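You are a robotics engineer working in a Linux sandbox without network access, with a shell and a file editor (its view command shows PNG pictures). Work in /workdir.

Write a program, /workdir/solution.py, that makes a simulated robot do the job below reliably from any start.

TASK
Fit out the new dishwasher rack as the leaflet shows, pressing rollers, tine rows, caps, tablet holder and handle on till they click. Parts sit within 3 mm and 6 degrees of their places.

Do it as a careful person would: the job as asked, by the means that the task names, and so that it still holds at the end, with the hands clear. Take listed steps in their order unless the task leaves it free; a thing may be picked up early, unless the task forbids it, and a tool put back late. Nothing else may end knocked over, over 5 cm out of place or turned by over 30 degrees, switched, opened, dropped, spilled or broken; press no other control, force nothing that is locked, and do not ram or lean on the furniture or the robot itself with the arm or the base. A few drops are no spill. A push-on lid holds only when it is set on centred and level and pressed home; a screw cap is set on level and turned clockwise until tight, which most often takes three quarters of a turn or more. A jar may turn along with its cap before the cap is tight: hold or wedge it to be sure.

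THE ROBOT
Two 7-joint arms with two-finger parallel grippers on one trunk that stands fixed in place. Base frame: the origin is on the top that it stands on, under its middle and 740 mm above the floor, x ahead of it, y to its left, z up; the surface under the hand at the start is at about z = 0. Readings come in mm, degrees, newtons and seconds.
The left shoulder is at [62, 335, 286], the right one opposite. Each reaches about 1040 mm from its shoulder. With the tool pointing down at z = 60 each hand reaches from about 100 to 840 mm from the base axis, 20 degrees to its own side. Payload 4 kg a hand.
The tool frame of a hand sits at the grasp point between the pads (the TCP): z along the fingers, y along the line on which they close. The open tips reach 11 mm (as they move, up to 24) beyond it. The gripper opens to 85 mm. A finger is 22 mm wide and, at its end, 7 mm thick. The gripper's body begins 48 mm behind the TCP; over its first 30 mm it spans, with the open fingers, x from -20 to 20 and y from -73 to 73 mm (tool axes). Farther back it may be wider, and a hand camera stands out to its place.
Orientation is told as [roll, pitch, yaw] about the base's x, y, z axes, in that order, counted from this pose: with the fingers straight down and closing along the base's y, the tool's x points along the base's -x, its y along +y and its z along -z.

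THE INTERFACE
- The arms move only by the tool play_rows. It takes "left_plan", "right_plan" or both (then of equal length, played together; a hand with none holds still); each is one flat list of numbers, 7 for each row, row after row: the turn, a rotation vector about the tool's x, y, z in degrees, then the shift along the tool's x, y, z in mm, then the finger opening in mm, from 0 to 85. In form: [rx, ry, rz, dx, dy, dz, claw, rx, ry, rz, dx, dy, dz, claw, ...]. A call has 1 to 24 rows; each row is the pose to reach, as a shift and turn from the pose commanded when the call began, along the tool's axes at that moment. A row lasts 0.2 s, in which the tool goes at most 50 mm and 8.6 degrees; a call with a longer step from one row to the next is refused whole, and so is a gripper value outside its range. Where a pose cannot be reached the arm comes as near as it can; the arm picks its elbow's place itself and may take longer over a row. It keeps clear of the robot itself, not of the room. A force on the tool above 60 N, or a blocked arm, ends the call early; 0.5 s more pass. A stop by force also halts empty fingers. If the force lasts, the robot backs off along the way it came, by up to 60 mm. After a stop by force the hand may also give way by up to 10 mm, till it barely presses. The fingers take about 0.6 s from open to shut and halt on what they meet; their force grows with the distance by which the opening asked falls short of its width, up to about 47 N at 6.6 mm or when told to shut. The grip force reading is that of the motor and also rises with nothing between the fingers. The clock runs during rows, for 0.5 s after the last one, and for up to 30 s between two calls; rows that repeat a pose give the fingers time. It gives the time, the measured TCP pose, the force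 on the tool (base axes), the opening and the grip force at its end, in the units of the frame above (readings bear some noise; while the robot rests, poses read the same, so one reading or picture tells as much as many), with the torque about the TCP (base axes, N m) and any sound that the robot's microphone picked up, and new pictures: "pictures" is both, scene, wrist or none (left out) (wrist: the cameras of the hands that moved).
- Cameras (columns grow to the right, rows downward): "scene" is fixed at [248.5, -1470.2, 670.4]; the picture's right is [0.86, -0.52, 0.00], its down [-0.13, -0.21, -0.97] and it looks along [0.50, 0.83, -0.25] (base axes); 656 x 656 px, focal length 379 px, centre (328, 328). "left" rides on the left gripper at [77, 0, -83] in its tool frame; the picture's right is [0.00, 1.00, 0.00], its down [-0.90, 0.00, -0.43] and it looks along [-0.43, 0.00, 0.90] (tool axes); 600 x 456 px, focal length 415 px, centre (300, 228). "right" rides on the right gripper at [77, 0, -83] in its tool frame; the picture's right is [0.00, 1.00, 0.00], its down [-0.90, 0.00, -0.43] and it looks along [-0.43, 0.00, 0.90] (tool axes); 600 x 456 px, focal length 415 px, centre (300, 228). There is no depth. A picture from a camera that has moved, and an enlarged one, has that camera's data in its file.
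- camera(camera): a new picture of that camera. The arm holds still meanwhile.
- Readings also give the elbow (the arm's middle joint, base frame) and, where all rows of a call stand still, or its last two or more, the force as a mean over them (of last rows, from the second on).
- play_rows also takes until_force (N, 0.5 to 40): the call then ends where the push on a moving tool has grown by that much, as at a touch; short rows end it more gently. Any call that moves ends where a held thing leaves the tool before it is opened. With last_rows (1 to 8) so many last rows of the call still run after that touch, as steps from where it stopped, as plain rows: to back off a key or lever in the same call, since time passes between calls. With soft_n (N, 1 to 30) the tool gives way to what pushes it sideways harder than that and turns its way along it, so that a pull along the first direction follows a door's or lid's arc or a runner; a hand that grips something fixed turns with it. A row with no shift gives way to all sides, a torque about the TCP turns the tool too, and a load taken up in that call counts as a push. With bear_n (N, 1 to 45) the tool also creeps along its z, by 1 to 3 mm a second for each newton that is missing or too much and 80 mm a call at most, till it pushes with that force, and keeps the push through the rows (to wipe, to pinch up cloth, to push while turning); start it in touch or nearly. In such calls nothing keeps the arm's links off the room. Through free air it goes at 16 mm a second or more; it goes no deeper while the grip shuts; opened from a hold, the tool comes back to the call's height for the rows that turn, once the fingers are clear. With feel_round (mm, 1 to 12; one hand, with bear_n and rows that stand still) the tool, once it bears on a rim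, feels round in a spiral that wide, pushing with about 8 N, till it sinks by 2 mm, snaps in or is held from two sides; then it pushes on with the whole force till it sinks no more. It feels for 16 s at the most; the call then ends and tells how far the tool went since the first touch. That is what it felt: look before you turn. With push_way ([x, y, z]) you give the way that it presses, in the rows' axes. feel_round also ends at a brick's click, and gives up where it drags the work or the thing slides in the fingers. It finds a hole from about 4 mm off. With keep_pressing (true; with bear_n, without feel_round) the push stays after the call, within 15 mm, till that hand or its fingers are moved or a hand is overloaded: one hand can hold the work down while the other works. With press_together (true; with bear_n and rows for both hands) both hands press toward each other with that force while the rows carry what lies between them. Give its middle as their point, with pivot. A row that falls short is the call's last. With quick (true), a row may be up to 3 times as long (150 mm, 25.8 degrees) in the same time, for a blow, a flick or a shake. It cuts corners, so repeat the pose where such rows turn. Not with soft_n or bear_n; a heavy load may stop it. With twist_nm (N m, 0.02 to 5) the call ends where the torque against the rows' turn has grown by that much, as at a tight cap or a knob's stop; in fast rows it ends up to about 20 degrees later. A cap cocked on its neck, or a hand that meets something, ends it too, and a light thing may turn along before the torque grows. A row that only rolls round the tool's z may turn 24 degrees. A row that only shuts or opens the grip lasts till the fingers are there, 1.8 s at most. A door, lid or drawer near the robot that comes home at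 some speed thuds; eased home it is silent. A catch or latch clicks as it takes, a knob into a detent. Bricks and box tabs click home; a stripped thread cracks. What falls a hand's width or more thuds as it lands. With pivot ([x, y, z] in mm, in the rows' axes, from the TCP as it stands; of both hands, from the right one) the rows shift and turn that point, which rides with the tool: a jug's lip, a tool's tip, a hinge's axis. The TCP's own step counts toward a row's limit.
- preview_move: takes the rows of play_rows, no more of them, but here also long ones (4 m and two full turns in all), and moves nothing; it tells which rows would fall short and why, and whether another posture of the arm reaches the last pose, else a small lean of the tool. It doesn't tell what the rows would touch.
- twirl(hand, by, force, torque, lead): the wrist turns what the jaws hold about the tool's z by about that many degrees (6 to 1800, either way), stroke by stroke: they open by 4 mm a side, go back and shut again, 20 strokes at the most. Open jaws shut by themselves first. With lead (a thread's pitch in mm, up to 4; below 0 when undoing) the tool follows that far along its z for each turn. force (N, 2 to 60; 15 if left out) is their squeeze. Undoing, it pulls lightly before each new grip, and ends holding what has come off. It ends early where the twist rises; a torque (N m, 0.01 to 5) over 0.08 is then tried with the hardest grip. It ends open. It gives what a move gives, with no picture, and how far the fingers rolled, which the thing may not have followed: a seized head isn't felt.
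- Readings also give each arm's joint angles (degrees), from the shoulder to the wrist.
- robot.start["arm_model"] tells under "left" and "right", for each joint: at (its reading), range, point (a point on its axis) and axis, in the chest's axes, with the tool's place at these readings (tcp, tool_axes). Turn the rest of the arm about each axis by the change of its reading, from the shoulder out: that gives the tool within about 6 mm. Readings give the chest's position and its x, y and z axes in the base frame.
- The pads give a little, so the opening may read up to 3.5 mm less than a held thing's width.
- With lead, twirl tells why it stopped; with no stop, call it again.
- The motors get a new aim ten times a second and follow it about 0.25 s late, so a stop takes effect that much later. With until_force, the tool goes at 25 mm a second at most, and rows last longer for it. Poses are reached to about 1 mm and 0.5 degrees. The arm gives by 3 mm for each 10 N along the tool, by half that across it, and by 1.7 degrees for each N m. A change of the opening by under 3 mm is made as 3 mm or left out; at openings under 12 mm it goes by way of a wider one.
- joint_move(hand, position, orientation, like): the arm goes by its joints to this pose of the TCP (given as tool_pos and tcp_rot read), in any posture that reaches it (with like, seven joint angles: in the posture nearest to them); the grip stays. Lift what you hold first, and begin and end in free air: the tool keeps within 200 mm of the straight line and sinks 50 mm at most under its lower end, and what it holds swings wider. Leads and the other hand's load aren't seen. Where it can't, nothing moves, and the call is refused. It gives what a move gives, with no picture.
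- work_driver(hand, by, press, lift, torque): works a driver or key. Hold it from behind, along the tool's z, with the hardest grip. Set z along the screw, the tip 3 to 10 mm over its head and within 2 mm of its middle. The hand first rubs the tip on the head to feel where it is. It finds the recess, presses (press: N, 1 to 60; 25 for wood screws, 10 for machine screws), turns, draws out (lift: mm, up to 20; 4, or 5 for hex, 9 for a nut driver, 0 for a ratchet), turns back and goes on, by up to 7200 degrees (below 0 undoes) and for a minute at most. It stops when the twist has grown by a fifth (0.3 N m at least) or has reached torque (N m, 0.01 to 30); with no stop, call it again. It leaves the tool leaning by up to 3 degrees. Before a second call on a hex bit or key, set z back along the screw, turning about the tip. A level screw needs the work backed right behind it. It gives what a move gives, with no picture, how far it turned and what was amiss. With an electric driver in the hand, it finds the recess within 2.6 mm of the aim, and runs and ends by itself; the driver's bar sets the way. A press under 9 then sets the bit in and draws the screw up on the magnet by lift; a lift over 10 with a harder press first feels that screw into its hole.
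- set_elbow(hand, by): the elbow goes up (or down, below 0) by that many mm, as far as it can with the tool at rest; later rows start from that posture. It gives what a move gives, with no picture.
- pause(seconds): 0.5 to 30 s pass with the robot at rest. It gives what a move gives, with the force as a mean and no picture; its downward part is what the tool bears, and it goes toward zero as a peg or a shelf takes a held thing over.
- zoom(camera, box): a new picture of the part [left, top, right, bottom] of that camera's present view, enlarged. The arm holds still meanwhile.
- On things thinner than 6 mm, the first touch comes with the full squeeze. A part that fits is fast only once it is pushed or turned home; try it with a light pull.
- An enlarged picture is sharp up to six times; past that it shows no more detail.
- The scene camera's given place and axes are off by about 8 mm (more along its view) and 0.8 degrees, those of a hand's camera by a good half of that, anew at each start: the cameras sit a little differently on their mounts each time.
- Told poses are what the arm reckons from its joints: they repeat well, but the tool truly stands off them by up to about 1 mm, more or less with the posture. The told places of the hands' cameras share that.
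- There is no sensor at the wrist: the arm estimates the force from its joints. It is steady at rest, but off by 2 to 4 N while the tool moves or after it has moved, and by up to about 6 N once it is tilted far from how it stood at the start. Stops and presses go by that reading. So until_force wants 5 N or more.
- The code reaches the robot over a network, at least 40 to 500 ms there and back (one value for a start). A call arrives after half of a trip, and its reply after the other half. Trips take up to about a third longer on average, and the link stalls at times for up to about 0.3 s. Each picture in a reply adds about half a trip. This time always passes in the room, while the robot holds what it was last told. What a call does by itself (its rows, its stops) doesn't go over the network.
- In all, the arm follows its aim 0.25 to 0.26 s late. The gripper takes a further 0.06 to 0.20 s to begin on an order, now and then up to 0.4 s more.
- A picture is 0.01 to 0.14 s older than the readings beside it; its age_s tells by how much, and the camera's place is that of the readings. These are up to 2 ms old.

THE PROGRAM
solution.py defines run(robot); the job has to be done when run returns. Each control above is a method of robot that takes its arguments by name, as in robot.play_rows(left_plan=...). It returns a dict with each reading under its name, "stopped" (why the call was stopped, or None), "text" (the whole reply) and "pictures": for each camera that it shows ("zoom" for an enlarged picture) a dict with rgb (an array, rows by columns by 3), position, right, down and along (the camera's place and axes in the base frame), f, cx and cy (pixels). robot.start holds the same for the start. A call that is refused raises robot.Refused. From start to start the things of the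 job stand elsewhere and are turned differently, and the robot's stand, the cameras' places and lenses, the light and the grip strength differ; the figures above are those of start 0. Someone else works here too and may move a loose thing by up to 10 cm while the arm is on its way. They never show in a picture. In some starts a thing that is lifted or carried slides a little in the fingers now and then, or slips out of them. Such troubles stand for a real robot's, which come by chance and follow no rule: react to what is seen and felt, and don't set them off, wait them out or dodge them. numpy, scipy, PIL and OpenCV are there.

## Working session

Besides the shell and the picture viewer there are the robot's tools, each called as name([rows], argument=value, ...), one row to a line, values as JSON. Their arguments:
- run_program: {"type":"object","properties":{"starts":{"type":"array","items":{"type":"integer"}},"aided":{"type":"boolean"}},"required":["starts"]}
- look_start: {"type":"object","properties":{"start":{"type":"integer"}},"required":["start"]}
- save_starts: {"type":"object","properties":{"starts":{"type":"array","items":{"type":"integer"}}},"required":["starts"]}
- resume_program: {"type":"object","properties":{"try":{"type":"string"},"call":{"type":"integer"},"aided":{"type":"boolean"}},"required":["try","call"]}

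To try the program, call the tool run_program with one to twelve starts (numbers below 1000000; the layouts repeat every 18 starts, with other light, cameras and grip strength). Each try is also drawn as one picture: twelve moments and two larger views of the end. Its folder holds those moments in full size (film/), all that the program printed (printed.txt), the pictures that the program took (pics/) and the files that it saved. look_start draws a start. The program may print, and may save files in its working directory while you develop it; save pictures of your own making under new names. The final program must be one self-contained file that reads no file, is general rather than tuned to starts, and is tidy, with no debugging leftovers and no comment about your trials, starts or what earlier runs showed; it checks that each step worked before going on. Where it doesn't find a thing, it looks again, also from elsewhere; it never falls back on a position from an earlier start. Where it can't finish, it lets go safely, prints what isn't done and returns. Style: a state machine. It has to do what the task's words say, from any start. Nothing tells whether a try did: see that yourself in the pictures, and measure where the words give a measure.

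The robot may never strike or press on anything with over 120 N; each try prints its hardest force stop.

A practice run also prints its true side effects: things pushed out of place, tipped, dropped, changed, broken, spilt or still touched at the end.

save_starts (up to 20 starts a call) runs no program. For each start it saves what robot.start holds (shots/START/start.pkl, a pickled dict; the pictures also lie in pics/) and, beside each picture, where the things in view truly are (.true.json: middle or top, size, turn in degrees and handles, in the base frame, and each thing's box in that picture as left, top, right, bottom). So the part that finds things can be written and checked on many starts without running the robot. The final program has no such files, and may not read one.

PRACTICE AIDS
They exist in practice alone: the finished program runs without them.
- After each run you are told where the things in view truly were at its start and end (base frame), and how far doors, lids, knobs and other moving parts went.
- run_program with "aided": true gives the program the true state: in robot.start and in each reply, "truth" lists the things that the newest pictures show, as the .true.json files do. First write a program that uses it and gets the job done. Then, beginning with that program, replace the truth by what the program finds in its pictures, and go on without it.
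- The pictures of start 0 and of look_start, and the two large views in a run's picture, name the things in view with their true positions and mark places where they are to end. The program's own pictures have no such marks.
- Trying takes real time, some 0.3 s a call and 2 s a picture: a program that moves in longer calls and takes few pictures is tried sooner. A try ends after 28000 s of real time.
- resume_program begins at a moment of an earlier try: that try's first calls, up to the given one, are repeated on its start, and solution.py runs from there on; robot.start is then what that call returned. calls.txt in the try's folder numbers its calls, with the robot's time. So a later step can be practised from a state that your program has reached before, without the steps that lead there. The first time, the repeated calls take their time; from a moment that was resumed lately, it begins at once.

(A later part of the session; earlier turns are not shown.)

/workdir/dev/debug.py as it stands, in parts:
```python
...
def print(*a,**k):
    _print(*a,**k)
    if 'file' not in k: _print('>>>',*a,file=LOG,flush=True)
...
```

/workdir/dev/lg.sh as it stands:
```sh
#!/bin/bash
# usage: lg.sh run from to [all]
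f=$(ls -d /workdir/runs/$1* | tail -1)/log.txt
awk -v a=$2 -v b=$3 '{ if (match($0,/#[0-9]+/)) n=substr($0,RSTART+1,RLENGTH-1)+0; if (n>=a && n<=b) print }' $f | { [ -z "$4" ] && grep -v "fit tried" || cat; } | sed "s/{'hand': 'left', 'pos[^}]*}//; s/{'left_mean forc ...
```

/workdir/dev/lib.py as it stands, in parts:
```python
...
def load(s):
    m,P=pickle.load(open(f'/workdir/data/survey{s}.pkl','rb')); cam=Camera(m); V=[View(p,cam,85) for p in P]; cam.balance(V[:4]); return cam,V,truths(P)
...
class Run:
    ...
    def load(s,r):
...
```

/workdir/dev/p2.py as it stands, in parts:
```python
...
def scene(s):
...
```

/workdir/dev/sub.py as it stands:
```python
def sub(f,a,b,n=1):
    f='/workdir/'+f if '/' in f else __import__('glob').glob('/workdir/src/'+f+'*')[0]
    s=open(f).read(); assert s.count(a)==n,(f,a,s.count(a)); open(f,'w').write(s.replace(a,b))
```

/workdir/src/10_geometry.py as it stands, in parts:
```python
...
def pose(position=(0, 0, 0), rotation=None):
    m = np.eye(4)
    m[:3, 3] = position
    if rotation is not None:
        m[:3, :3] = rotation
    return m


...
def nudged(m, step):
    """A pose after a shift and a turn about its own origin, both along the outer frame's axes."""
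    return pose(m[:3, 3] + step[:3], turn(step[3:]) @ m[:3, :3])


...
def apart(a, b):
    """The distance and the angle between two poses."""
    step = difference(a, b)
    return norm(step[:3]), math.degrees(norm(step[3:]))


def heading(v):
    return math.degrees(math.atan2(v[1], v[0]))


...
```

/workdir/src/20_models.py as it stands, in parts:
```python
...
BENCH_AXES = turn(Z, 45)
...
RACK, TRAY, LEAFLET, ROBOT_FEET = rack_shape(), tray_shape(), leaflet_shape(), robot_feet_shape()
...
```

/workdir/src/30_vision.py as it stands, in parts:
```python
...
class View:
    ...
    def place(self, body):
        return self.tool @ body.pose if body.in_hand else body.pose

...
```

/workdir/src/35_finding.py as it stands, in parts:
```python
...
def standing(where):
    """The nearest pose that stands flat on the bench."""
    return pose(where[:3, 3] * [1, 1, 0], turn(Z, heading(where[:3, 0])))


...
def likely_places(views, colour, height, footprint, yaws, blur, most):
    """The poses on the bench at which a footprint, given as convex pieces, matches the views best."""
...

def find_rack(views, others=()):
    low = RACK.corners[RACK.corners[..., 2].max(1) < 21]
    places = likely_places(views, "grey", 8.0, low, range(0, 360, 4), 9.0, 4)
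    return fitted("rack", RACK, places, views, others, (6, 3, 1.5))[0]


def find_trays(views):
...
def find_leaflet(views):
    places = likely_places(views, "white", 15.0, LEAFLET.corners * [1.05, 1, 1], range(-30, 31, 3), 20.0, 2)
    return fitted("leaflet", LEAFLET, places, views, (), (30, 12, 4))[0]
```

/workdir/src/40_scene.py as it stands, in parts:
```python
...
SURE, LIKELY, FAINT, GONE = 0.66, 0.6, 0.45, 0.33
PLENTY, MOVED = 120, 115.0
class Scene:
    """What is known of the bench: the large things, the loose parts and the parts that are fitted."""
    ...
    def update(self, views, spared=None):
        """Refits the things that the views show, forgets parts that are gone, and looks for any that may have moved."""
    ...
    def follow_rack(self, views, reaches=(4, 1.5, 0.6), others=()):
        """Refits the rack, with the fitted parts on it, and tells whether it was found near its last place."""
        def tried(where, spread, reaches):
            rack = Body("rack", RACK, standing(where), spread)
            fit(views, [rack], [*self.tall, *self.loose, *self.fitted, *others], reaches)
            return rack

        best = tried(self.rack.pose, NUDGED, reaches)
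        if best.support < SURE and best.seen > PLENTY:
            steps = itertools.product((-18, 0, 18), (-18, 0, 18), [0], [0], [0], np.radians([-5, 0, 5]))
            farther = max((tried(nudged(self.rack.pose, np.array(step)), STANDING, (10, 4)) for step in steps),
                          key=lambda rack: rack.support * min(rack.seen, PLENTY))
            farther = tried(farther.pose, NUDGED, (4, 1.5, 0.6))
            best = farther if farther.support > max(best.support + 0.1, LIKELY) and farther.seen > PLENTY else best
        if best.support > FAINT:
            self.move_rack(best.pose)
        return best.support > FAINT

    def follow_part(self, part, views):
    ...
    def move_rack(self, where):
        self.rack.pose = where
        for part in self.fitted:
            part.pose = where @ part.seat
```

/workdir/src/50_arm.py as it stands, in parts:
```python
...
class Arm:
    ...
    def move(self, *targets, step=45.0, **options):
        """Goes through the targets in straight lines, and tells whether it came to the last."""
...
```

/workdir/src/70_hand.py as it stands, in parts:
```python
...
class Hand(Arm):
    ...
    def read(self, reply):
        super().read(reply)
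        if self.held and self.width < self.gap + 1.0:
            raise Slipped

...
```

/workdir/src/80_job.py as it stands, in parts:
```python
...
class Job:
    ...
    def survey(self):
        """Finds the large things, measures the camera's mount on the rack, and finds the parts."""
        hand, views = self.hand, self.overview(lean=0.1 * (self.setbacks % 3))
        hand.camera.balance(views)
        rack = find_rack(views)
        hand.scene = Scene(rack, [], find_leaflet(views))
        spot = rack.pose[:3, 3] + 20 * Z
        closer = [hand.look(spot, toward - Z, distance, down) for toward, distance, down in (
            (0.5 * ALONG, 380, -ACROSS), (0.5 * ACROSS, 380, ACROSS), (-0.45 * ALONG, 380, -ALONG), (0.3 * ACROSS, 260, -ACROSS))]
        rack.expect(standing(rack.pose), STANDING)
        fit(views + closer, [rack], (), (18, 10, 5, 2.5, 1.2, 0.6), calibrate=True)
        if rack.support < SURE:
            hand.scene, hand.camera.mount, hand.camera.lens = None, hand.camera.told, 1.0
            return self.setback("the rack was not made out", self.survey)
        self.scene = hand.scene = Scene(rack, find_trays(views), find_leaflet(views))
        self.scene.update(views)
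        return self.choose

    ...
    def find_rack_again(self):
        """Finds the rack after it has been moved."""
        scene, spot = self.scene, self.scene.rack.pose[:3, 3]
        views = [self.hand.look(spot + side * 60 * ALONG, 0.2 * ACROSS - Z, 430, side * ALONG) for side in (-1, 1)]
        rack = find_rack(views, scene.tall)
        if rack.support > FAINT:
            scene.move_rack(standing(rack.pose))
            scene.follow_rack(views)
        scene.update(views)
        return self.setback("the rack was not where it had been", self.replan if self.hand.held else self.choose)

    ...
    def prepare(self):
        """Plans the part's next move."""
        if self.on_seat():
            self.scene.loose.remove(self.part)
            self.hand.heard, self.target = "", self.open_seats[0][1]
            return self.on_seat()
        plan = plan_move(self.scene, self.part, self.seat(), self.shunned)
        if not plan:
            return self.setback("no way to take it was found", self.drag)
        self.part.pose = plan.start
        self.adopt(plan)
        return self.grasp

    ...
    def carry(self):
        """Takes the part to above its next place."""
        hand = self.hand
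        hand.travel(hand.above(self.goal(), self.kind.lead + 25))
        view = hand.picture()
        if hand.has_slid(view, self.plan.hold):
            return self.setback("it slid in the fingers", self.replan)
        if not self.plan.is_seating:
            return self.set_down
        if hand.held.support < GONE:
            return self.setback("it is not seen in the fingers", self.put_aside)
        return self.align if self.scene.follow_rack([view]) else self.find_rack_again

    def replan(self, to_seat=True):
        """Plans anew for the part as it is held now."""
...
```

```bash
cd /workdir && python3 - <<'E'
exec(open('dev/sub.py').read())
sub('35','''def find_rack(views, others=()):
    low = RACK.corners[RACK.corners[..., 2].max(1) < 21]
    places = likely_places(views, "grey", 8.0, low, range(0, 360, 4), 9.0, 4)
''','''def find_rack(views, others=(), yaws=range(0, 360, 4)):
    low = RACK.corners[RACK.corners[..., 2].max(1) < 21]
    places = likely_places(views, "grey", 8.0, low, yaws, 9.0, 4)
''')
sub('40','''        """Refits the rack, with the fitted parts on it, and tells whether it was found near its last place."""
''','''        """Refits the rack, with the fitted parts on it. Its grid repeats, so after a jump its place is in doubt."""
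''')
sub('40','''        if best.support > FAINT:
            self.move_rack(best.pose)
        return best.support > FAINT
''','''        if best.support < FAINT and best.seen > PLENTY or apart(best.pose, self.rack.pose)[0] > 6:
            self.rack.is_sure = False
        if best.support > FAINT:
            self.move_rack(best.pose)

    def find_rack_again(self, views):
        """Finds the rack anywhere in the views, turned about as it was."""
        yaw = heading(self.rack.pose[:3, 0] @ BENCH_AXES)
        rack = find_rack(views, self.tall, yaw + np.arange(-40, 41, 4))
        if rack.support > GONE:
            self.move_rack(standing(rack.pose))
        self.rack.is_sure = True
        self.follow_rack(views)
''')
sub('80','''        rack = find_rack(views, scene.tall)
        if rack.support > FAINT:
            scene.move_rack(standing(rack.pose))
            scene.follow_rack(views)
        scene.update(views)
''','''        scene.find_rack_again(views)
        scene.update(views)
''')
sub('80','''        self.scene = hand.scene = Scene(rack, find_trays(views), find_leaflet(views))
''','''        rack.is_sure = True
        self.scene = hand.scene = Scene(rack, find_trays(views), find_leaflet(views))
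''')
sub('80','''        return self.align if self.scene.follow_rack([view]) else self.find_rack_again
''','''        self.scene.follow_rack([view])
        return self.align if self.scene.rack.is_sure else self.find_rack_again
''')
sub('80','''        """Plans the part's next move."""
''','''        """Plans the part's next move."""
        if not self.scene.rack.is_sure:
            return self.find_rack_again
''')
E
cat > dev/w8.py <<'E'
exec(open('/workdir/dev/lib.py').read())
rng=np.random.default_rng(0)
for d in sorted(glob.glob('runs/03[1-2]*')):
    run=Run(d.split('/')[1]); rs=[r for r in run.R if r['state']=='check' and r['views']]
    if not rs: continue
    V,S,part,held=run.load(rs[0]); t0=time.time(); true=S.rack.pose
    S.move_rack(nudged(true,np.r_[rng.uniform(-60,60,2),0,0,0,rng.uniform(-.3,.3)]))
    yaw = heading(S.rack.pose[:3, 0] @ BENCH_AXES); r=find_rack(V[:2],S.tall,yaw+np.arange(-40,41,4))
    S.find_rack_again(V[:2]); print(d[9:],'%.0fs'%(time.time()-t0),round(r.support,2),np.round(apart(r.pose,true),1),S.rack.is_sure,np.round(apart(S.rack.pose,true),1))
E
python3 dev/w8.py; dev/lg.sh 033_start55 124 134 | cut -c1-220
```

```text
start19 2s 0.71 [0.1 0. ] True [0. 0.]
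start22 2s 0.7 [0. 0.] True [0. 0.]
start26 2s 0.69 [0. 0.] True [0. 0.]
start28 2s 0.71 [0.1 0.1] True [0. 0.]
start29 2s 0.69 [0. 0.] True [0. 0.]
start32 2s 0.69 [0.1 0. ] True [0. 0.]
start33 2s 0.7 [0. 0.] True [0. 0.]
start35 2s 0.68 [0. 0.] True [0. 0.]
start36 2s 0.71 [0.1 0. ] True [0. 0.]
start38 2s 0.72 [0.1 0. ] True [0. 0.]
start41 2s 0.7 [0.1 0. ] True [0. 0.]
start42 2s 0.67 [0.1 0. ] True [0. 0.]
start43 2s 0.69 [0.2 0. ] True [0. 0.]
start45 2s 0.7 [0. 0.] True [0. 0.]
start48 2s 0.73 [0.1 0. ] True [0. 0.]
start49 2s 0.7 [0. 0.] True [0. 0.]
 #124 camera
 #125 join n=0 p[398.7 303.1 129.3] F[0.6 2.8 0. ] w85.2/0 
 #126 join n=0 p[474.3 252.3 150.2] F[-1.2 1.5 1.4] w85.2/0 
 #127 play u7 n=5 p[474.4 252.1 133.4] F[0.6 0.8 4.1] w85.2/0 
 #128 camera
 fit follow rack sup 0.85 n2067 d[-0.1 -0.1 0.1 0. 0. 0.1] at[492.8 372.2 44.1] 
 fit verify tine row sup 0.88 n692 d[ 0.3 0.1 1.2 -0.1 -0.1 0.1] at[475.5 326.6 37.2] 
 truth tine row [0.5 0.6 0.2] 0 mine 0 [11.0, 63.0]
== tamp #128 t=256 cpu=28
 #129 play n=1 p[474.5 252.1 133.4] F[0.8 0.7 2.4] w0.0/31 
 #130 play n=2 p[474.3 252.2 148.7] F[1.4 1. 0. ] w0.0/30 
 #131 join n=0 p[475.7 326.4 141. ] F[ 1.3 -0.9 -3.7] w0.0/31 
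 #132 play u7 n=12 p[474.9 326.6 123.2] F[1.5 1.2 0.3] w0.0/30 TOUCH row 5
== back_off #132 t=264 cpu=28
 #133 play n=4 p[474.5 326.6 153.4] F[ 0.3 2.6 -2.9] w0.0/31 
>>> tine row: the way was blocked
 #134 join n=0 p[489.8 354. 248.5] F[0.7 1.7 0.1] w0.0/30 
```

```bash
cd /workdir && ls && ./build.sh STOP=0 && wc -l src/*.py solution.py && cat build.sh
```

```text
__pycache__
build.sh
data
dev
pics
runs
shots
solution.py
src
start0
2321 solution.py
   266 src/10_geometry.py
   206 src/20_models.py
   320 src/30_vision.py
    72 src/35_finding.py
   151 src/38_kinds.py
   236 src/40_scene.py
   145 src/50_arm.py
   265 src/60_planning.py
   129 src/70_hand.py
   452 src/80_job.py
  2321 solution.py
  4563 total
#!/bin/bash
cd /workdir
if [ "$1" = final ]; then cat src/*.py > solution.py; else cat src/*.py dev/debug.py > solution.py; [ -n "$1" ] && echo "$1" >> solution.py; fi
python3 -m py_compile solution.py && wc -l solution.py
```

```bash
cd /workdir && cat src/80_job.py
```

```text
# ---------------------------------------------------------------- the job

PARKED = pose((380, -620, 300), turn(Z, -90) @ POINTING_DOWN)
STEADY = np.array([0.7, 0.7, 0.3, 1, 1, 1.5])
SEATED = np.array([1, 1, 1.5, 2, 2, 2])
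DIP = np.radians([4.6, -8.0, 0.0])
LIGHT_PRESS, MOST_PRESS, MOST_TAMPS, MOST_SETBACKS = 15.0, 50.0, 2, 20


class Job:
    """The state machine. Each state is a method that returns the next state, or None at the end."""

    def __init__(self, robot):
        self.robot, self.hand = robot, Hand(robot)
        self.open_seats, self.taken_seats = [(kind, seat) for kind in LEAFLET_ORDER for seat in kind.seats], {}
        self.scene = self.part = self.plan = self.target = None
        self.setbacks, self.searches, self.checks, self.tries, self.tamps, self.shunned = 0, 0, 0, 0, 0, []

    # ------------------------------------------------------------ helpers

    @property
    def kind(self):
        return self.open_seats[0][0]

    @property
    def host(self):
        """What the next part goes on."""
        return next((part for part in self.scene.fitted if part.kind is self.kind.host), self.scene.rack)

    def seat(self):
        return self.host.pose @ self.open_seats[0][1]

    def setback(self, what, then):
        """Notes that something went wrong, and goes on to a state unless that has happened too often."""
        print(f"{self.kind.name}: {what}" if self.open_seats else what)
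        self.setbacks += 1
        if self.part:
            self.part.setbacks += 1
        if self.setbacks > MOST_SETBACKS:
            raise Stuck("too many setbacks")
        return then

    def overview(self, distance=500, spacing=240, lanes=(-120,), lean=0.0):
        """Pictures that cover the bench."""
        spots = [BENCH_AXES @ (along, across, 0) for k, across in enumerate(lanes)
                 for along in np.arange(970, 200, -spacing)[::(-1) ** k]]
        return [self.hand.look(spot, lean * ACROSS - Z, distance, -ALONG) for spot in spots]

    def close_views(self, part):
        """Pictures of a part from both its broad sides, or from both its ends if it lies, and a little from the robot's side."""
        axis = 2 if abs(part.pose[2, 2]) < 0.7 else int(part.shape.size[:2].argmin())
        way, distance = unit(part.pose[:3, axis] * [1, 1, 0]), 185 + 0.6 * part.shape.reach
        aside = 0.3 * np.cross(Z, way)
        aside *= np.sign(aside @ (part.middle() - SHOULDER))
        return way, [self.hand.look(part.middle(), side * 0.75 * way + aside - Z, distance, part=part) for side in (-1, 1)]

    def look_about(self, spot):
        """Brings the scene up to date round a spot."""
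        self.scene.update([self.hand.look(spot * [1, 1, 0], side * 0.25 * ALONG - Z, 360) for side in (-1, 1)])

    def adopt(self, plan):
        self.plan, self.target = plan, inverse(self.host.pose) @ plan.end

    def goal(self, height=0.0):
        """The tool's pose that puts the held part so high above its next place."""
        where = self.host.pose @ self.target if self.plan.is_seating else self.plan.end
        return shifted(where @ inverse(self.hand.held.pose), height * Z)

    def height(self):
        return self.hand.tool[2, 3] - self.goal()[2, 3]

    def withdraw(self, gap):
        """Opens the fingers and takes them up and away."""
        hand = self.hand
        hand.held = None
        hand.grip(gap)
        clear = shifted(hand.tool, ENTRY * way_out(hand.tool))
        hand.move(clear, step=8.0)
        hand.move(hand.above(clear, HOVER - ENTRY), step=25.0)
        hand.grip(OPEN)

    def touch_top(self, tool, gap):
        """Brings the fingertips down on a part, which they should meet at about this pose."""
        self.hand.grip(gap)
        self.hand.travel(self.hand.above(tool, 20))
        self.hand.creep(shifted(tool, 10 * Z))
        self.hand.touch(14)

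    def on_seat(self):
        """The state that comes next if the part is on its seat, and None if it is not."""
        if self.kind.crown and self.tamps < MOST_TAMPS:
            return self.tamp if self.kind.stands_on(self.part.pose, self.seat()) else None
        return self.count if self.kind.is_at(self.part.pose, self.seat()) else None

    def is_home(self, part, views):
        """Fits a part to the views near its seat, and tells whether it is seen there."""
        part.expect(self.scene.rack.pose @ part.seat, SEATED)
        self.scene.refit(part, views, (3, 1.2, 0.6))
        return part.support > GONE and part.kind.is_at(part.pose, part.anchor)

    # ------------------------------------------------------------ states: finding things

    def park(self):
        """Takes the right arm out of the way."""
        Arm(self.robot, "right").move(shifted(PARKED, (70, 290, 0)), PARKED)
        return self.survey

    def survey(self):
        """Finds the large things, measures the camera's mount on the rack, and finds the parts."""
        hand, views = self.hand, self.overview(lean=0.1 * (self.setbacks % 3))
        hand.camera.balance(views)
        rack = find_rack(views)
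        hand.scene = Scene(rack, [], find_leaflet(views))
        spot = rack.pose[:3, 3] + 20 * Z
        closer = [hand.look(spot, toward - Z, distance, down) for toward, distance, down in (
            (0.5 * ALONG, 380, -ACROSS), (0.5 * ACROSS, 380, ACROSS), (-0.45 * ALONG, 380, -ALONG), (0.3 * ACROSS, 260, -ACROSS))]
        rack.expect(standing(rack.pose), STANDING)
        fit(views + closer, [rack], (), (18, 10, 5, 2.5, 1.2, 0.6), calibrate=True)
        if rack.support < SURE:
            hand.scene, hand.camera.mount, hand.camera.lens = None, hand.camera.told, 1.0
            return self.setback("the rack was not made out", self.survey)
        rack.is_sure = True
        self.scene = hand.scene = Scene(rack, find_trays(views), find_leaflet(views))
        self.scene.update(views)
        return self.choose

    def choose(self):
        """Picks the loose part to deal with next."""
        if not self.open_seats:
            return self.check
        parts = [part for part in self.scene.loose if part.kind is self.kind]
        if not parts:
            return self.search
        self.part = min(parts, key=lambda part: (
            part.setbacks // 2, not part.is_sure, not self.scene.is_in_the_way(part),
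            part.kind.nearest_rest(part.pose)[0], norm(part.middle() - SHOULDER)))
        return self.inspect

    def search(self):
        """Looks over the whole bench again, each time from elsewhere."""
        ways = [(500, 240, (-120,), 0.0), (340, 150, (-220, 0), 0.0), (400, 190, (-120, 120), 0.4), (300, 130, (-230, -60), -0.3)]
        self.part, self.searches = None, self.searches + 1
        self.scene.update(self.overview(*ways[(self.searches - 1) % len(ways)]))
        if self.searches > 2 * len(ways):
            raise Stuck(f"no {self.kind.name} was found")
        return self.choose

    def look_round(self):
        """Looks from farther off at where the part was last."""
        self.look_about(self.part.middle())
        return self.choose

    def back_off(self):
        """Rises from whatever the hand has met, and looks at what is there."""
        hand, spot = self.hand, self.hand.tool[:3, 3]
        hand.move(hand.above(hand.tool, 30), step=10.0)
        self.setback("the way was blocked", None)
        if not self.scene:
            return self.survey
        self.look_about(spot)
        if hand.held:
            return self.replan if self.part.setbacks % 2 else self.put_aside
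        self.shunned += [self.plan.grip] if self.plan else []
        return self.choose

    def find_rack_again(self):
        """Finds the rack after it has been moved."""
        scene, spot = self.scene, self.scene.rack.pose[:3, 3]
        views = [self.hand.look(spot + side * 60 * ALONG, 0.2 * ACROSS - Z, 430, side * ALONG) for side in (-1, 1)]
        scene.find_rack_again(views)
        scene.update(views)
        return self.setback("the rack was not where it had been", self.replan if self.hand.held else self.choose)

    def inspect(self):
        """Looks closely at the part from two sides."""
        part, scene = self.part, self.scene
        way, views = self.close_views(part)
        scene.loose.remove(part)
        found = scene.identify(self.kind, [part.pose, *scene.guesses_round(part, views)], views, part.is_turned * part.pose[:3, 2])
        if found.support < (FAINT if part.is_sure else LIKELY) or scene.overlaps(found):
            scene.ruled_out += [] if part.is_sure else [part]
            return self.setback("it is not where it was seen", self.look_round) if part.is_sure else self.look_round
        part.pose, part.is_sure = found.pose, True
        scene.loose.append(part)
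        scene.update(views, part)
        scene.level(part, views)
        if abs(part.pose[2, 2]) < 0.7 and abs(part.pose[:3, 2] @ way) < 0.6:
            return self.setback("it lies otherwise than it seemed", self.inspect)
        return self.prepare

    # ------------------------------------------------------------ states: moving a part

    def prepare(self):
        """Plans the part's next move."""
        if not self.scene.rack.is_sure:
            return self.find_rack_again
        if self.on_seat():
            self.scene.loose.remove(self.part)
            self.hand.heard, self.target = "", self.open_seats[0][1]
            return self.on_seat()
        plan = plan_move(self.scene, self.part, self.seat(), self.shunned)
        if not plan:
            return self.setback("no way to take it was found", self.drag)
        self.part.pose = plan.start
        self.adopt(plan)
        return self.grasp

    def drag(self):
        """Drags a part that the fingers cannot get round to where they have more room."""
        spot, shift = plan_drag(self.scene, self.part)
        tool, has_room = plan_touch(self.scene, self.part, spot, 0, 48, self.hand.joints)
        if not has_room:
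            self.part.setbacks += 1
            return self.look_round
        self.touch_top(tool, 0)
        self.hand.creep(shifted(self.hand.tool, shift - 0.7 * Z), force=12.0)
        self.part.pose = shifted(self.part.pose, (self.hand.tool - tool)[:3, 3] * [1, 1, 0])
        self.withdraw(0)
        return self.look_round

    def grasp(self):
        """Makes sure from just above that the part is still there, goes down round it and shuts the fingers."""
        hand, part, plan = self.hand, self.part, self.plan
        tool = part.pose @ plan.grip
        hand.travel(hand.above(shifted(tool, ENTRY * way_out(tool)), HOVER - ENTRY))
        part.expect(part.pose, STEADY)
        self.scene.refit(part, [hand.picture()], (2.5, 1.2, 0.6))
        if part.support < FAINT or apart(part.pose, part.anchor)[0] > 2.5:
            part.pose = part.anchor
            return self.miss("it has moved")
        tool = part.pose @ plan.grip
        hand.grip(plan.start_gap)
        hand.creep(shifted(tool, ENTRY * way_out(tool)))
        hand.creep(tool, step=4.0)
        if apart(hand.tool, tool)[0] > 2.5:
            self.withdraw(plan.start_gap)
            return self.miss("the fingers met something")
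        hand.settle(tool)
        hand.grip(plan.hold.width - (4 if self.kind is BASKET else 9))
        if not -3.0 < hand.width - plan.hold.width < 2.5:
            self.withdraw(plan.start_gap)
            return self.miss("the fingers did not close on it")
        self.scene.loose.remove(part)
        self.tries = 0
        hand.held = Body(part.kind, part.shape, inverse(plan.grip), GRIPPED, in_hand=True)
        hand.creep(shifted(hand.tool, 15 * Z), force=15.0)
        return self.carry

    def miss(self, what):
        self.shunned.append(self.plan.grip)
        return self.setback(what, self.inspect)

    def carry(self):
        """Takes the part to above its next place."""
        hand = self.hand
        hand.travel(hand.above(self.goal(), self.kind.lead + 25))
        view = hand.picture()
        if hand.has_slid(view, self.plan.hold):
            return self.setback("it slid in the fingers", self.replan)
        if not self.plan.is_seating:
            return self.set_down
        if hand.held.support < GONE:
            return self.setback("it is not seen in the fingers", self.put_aside)
        self.scene.follow_rack([view])
        return self.align if self.scene.rack.is_sure else self.find_rack_again

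    def replan(self, to_seat=True):
        """Plans anew for the part as it is held now."""
        seat = self.seat() if to_seat else None
        plan = plan_onward(self.scene, self.part, self.plan.hold, inverse(self.hand.held.pose), seat)
        if plan:
            self.adopt(plan)
        elif self.plan.is_seating:
            self.plan.is_seating, self.plan.end = False, self.part.pose
        return self.carry

    def put_aside(self):
        self.shunned.append(self.plan.grip)
        return self.replan(to_seat=False)

    def lose(self):
        """Deals with a part that has left the fingers."""
        hand = self.hand
        self.part.pose = hand.tool @ hand.held.pose
        self.withdraw(hand.gap)
        return self.setback("it slipped out", self.look_round)

    def set_down(self):
        """Sets the part down on the bench, to be taken up anew."""
        hand = self.hand
        hand.creep(self.goal(6))
        hand.creep(self.goal(0.3 if hand.held.support > FAINT else -3), step=1.5)
        self.part.pose = hand.tool @ hand.held.pose
        self.scene.loose.append(self.part)
        self.withdraw(self.plan.end_gap)
        return self.choose if any(map(self.scene.is_in_the_way, self.scene.loose)) and self.part.setbacks else self.inspect

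    # ------------------------------------------------------------ states: fitting a part

    def align(self):
        """Brings the part to just above its seat, and measures both in one picture."""
        hand = self.hand
        hand.creep(self.goal(self.kind.lead + 8))
        if self.height() > self.kind.lead + 14:
            raise Blocked
        view = hand.picture()
        if hand.has_slid(view, self.plan.hold):
            hand.move(hand.above(hand.tool, 20), step=10.0)
            return self.setback("it slid in the fingers", self.replan)
        self.scene.follow_rack([view], (2, 0.6))
        if self.kind.host:
            self.scene.follow_part(self.host, [view])
        hand.heard = ""
        return self.press_on if self.kind.crown else self.ease_in

    def press_on(self):
        """Lowers the part till it touches, feels for the seat if need be, and presses lightly, so that it stays put in the grip."""
        hand, lead, snug = self.hand, self.kind.lead, self.kind.snug
        hand.move(self.goal(lead + 3), step=5.0)
        hand.settle(self.goal(lead + 3))
        hand.touch(lead + 6)
        if snug < lead and self.height() > (snug if self.tries else lead - 1.2):
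            hand.feel()
        hand.press(min(LIGHT_PRESS, 0.5 * hand.squeeze), self.goal(-1.5)[2, 3])
        return self.release if CLICK in hand.heard else self.judge

    def ease_in(self):
        """Dips a corner of a part that does not click into its seat, draws it against the walls, rights and lowers it."""
        hand, kind, axes = self.hand, self.kind, self.scene.rack.pose[:3, :3]
        upright = self.host.pose @ self.target
        tilted = nudged(upright, np.r_[0, 0, 0, axes @ DIP])

        def tool(where, aside, height):
            lift = upright[2, 3] + kind.lead + height - apply(where, kind.shape.skin)[:, 2].min()
            return shifted(where, axes @ (aside, aside, lift)) @ inverse(hand.held.pose)

        hand.move(tool(tilted, 2.5, 4), step=8.0)
        hand.settle(tool(tilted, 2.5, 4))
        if (hand.creep(tool(tilted, 2.5, -4), step=1.5) and hand.move(tool(tilted, -1.3, -4), step=1.5)
                and hand.creep(tool(upright, -1.3, -4), step=3.0, force=12.0)):
            hand.move(tool(upright, 0, -4), step=3.0)
            for _ in range(2):
                if self.height() > 2:
                    hand.touch(self.height() + 3, max(1.5, kind.lead / 20))
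        return self.judge

    def judge(self):
        """Looks whether the part has gone far enough onto its seat to be let go."""
        hand, view = self.hand, self.hand.picture()
        hand.has_slid(view, self.plan.hold)
        self.scene.follow_rack([view])
        return self.release if self.kind.stands_on(hand.tool @ hand.held.pose, self.seat(), 2.2) else self.retry

    def retry(self):
        """Lifts a part that has not gone on, to try again or to take it anew; it may be the wrong way up."""
        hand, kind, self.tries = self.hand, self.kind, self.tries + 1
        is_last = self.tries == (2 if kind.crown else 3)
        if is_last and kind in (CAP, HANDLE) and self.height() > kind.lead - 2:
            hand.held.expect(kind.end_for_end(hand.held.pose), GRIPPED)
            self.part.is_turned = True
        hand.move(hand.above(hand.tool, 20), step=10.0)
        return self.setback("it did not go on its seat", self.put_aside if is_last else self.replan)

    def release(self):
        self.part.pose, self.tamps = self.host.pose @ self.target, 0
        self.withdraw(self.plan.end_gap)
        return self.count if CLICK in self.hand.heard else self.verify

    def verify(self):
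        """Looks how a part that has not clicked sits on its seat."""
        scene, part = self.scene, self.part
        views = self.close_views(part)[1]
        scene.follow_rack(views, (2, 0.6), [part])
        part.expect(part.pose, SEATED)
        scene.refit(part, views, (3, 1.2, 0.6))
        if part.support > GONE and self.on_seat():
            return self.on_seat()
        scene.loose.append(part)
        self.shunned += [self.plan.grip] if self.plan else []
        return self.setback("it is not home", self.inspect)

    def tamp(self):
        """Presses the part home from above with the fingertips."""
        hand, (height, gap), self.tamps = self.hand, self.kind.crown, self.tamps + 1
        self.part.pose = self.host.pose @ self.target
        tool = plan_touch(self.scene, self.part, apply(self.part.pose, height * Z), gap, 16, hand.joints)[0]
        self.touch_top(tool, gap)
        hand.press(MOST_PRESS, tool[2, 3] - 3)
        self.withdraw(gap)
        return self.count if CLICK in hand.heard else self.verify

    def count(self):
        """Takes the part as fitted."""
        scene, part = self.scene, self.part
        print(f"fitted a {self.kind.name}")
        if self.kind.crown:
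            part.pose = self.host.pose @ self.target
        part.seat = inverse(scene.rack.pose) @ part.pose
        scene.fitted.append(part)
        self.taken_seats[part] = self.open_seats.pop(0)
        self.setbacks, self.searches, self.tamps, self.shunned = 0, 0, 0, []
        return self.choose

    # ------------------------------------------------------------ states: ending

    def check(self):
        """Looks whether all the parts still sit on the rack."""
        scene, self.part, self.checks = self.scene, None, self.checks + 1
        views = [self.hand.look(scene.rack.pose[:3, 3] + 30 * Z, side * 0.3 * ALONG - Z, 330) for side in (-1, 1)]
        scene.follow_rack(views)
        for part in list(scene.fitted):
            if not (self.is_home(part, views) or self.is_home(part, self.close_views(part)[1])):
                print(f"a {part.kind.name} is no longer on its seat")
                scene.fitted.remove(part)
                self.open_seats.append(self.taken_seats.pop(part))
        return self.choose if self.open_seats and self.checks < 3 else self.finish

    def give_up(self):
        """Sets down what the hand holds."""
        if self.hand.held:
            self.hand.move(self.hand.above(self.hand.tool, 20), step=10.0)
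            self.put_aside()
            self.hand.travel(self.hand.above(self.goal(), 30))
            self.set_down()
        return self.finish

    def finish(self):
        """Takes the hand clear and tells what is left."""
        left = [kind.name for kind, _ in self.open_seats]
        print("not fitted: " + ", ".join(left) if left else "the rack is fitted out")
        self.hand.move(shifted(self.hand.tool, max(250 - self.hand.tool[2, 3], 0) * Z), step=25.0)

    def advance(self, state):
        """Runs a state and gives the next one, also when it breaks off."""
        try:
            return state()
        except Slipped:
            return self.finish if state == self.give_up else self.lose
        except Blocked:
            return self.finish if state == self.give_up else self.back_off
        except (Stuck, self.robot.Refused) as reason:
            print(f"stopping: {reason}")
            return {self.give_up: self.finish, self.finish: None}.get(state, self.give_up)


def run(robot):
    job = Job(robot)
    state = job.park
    while state:
        state = job.advance(state)
```

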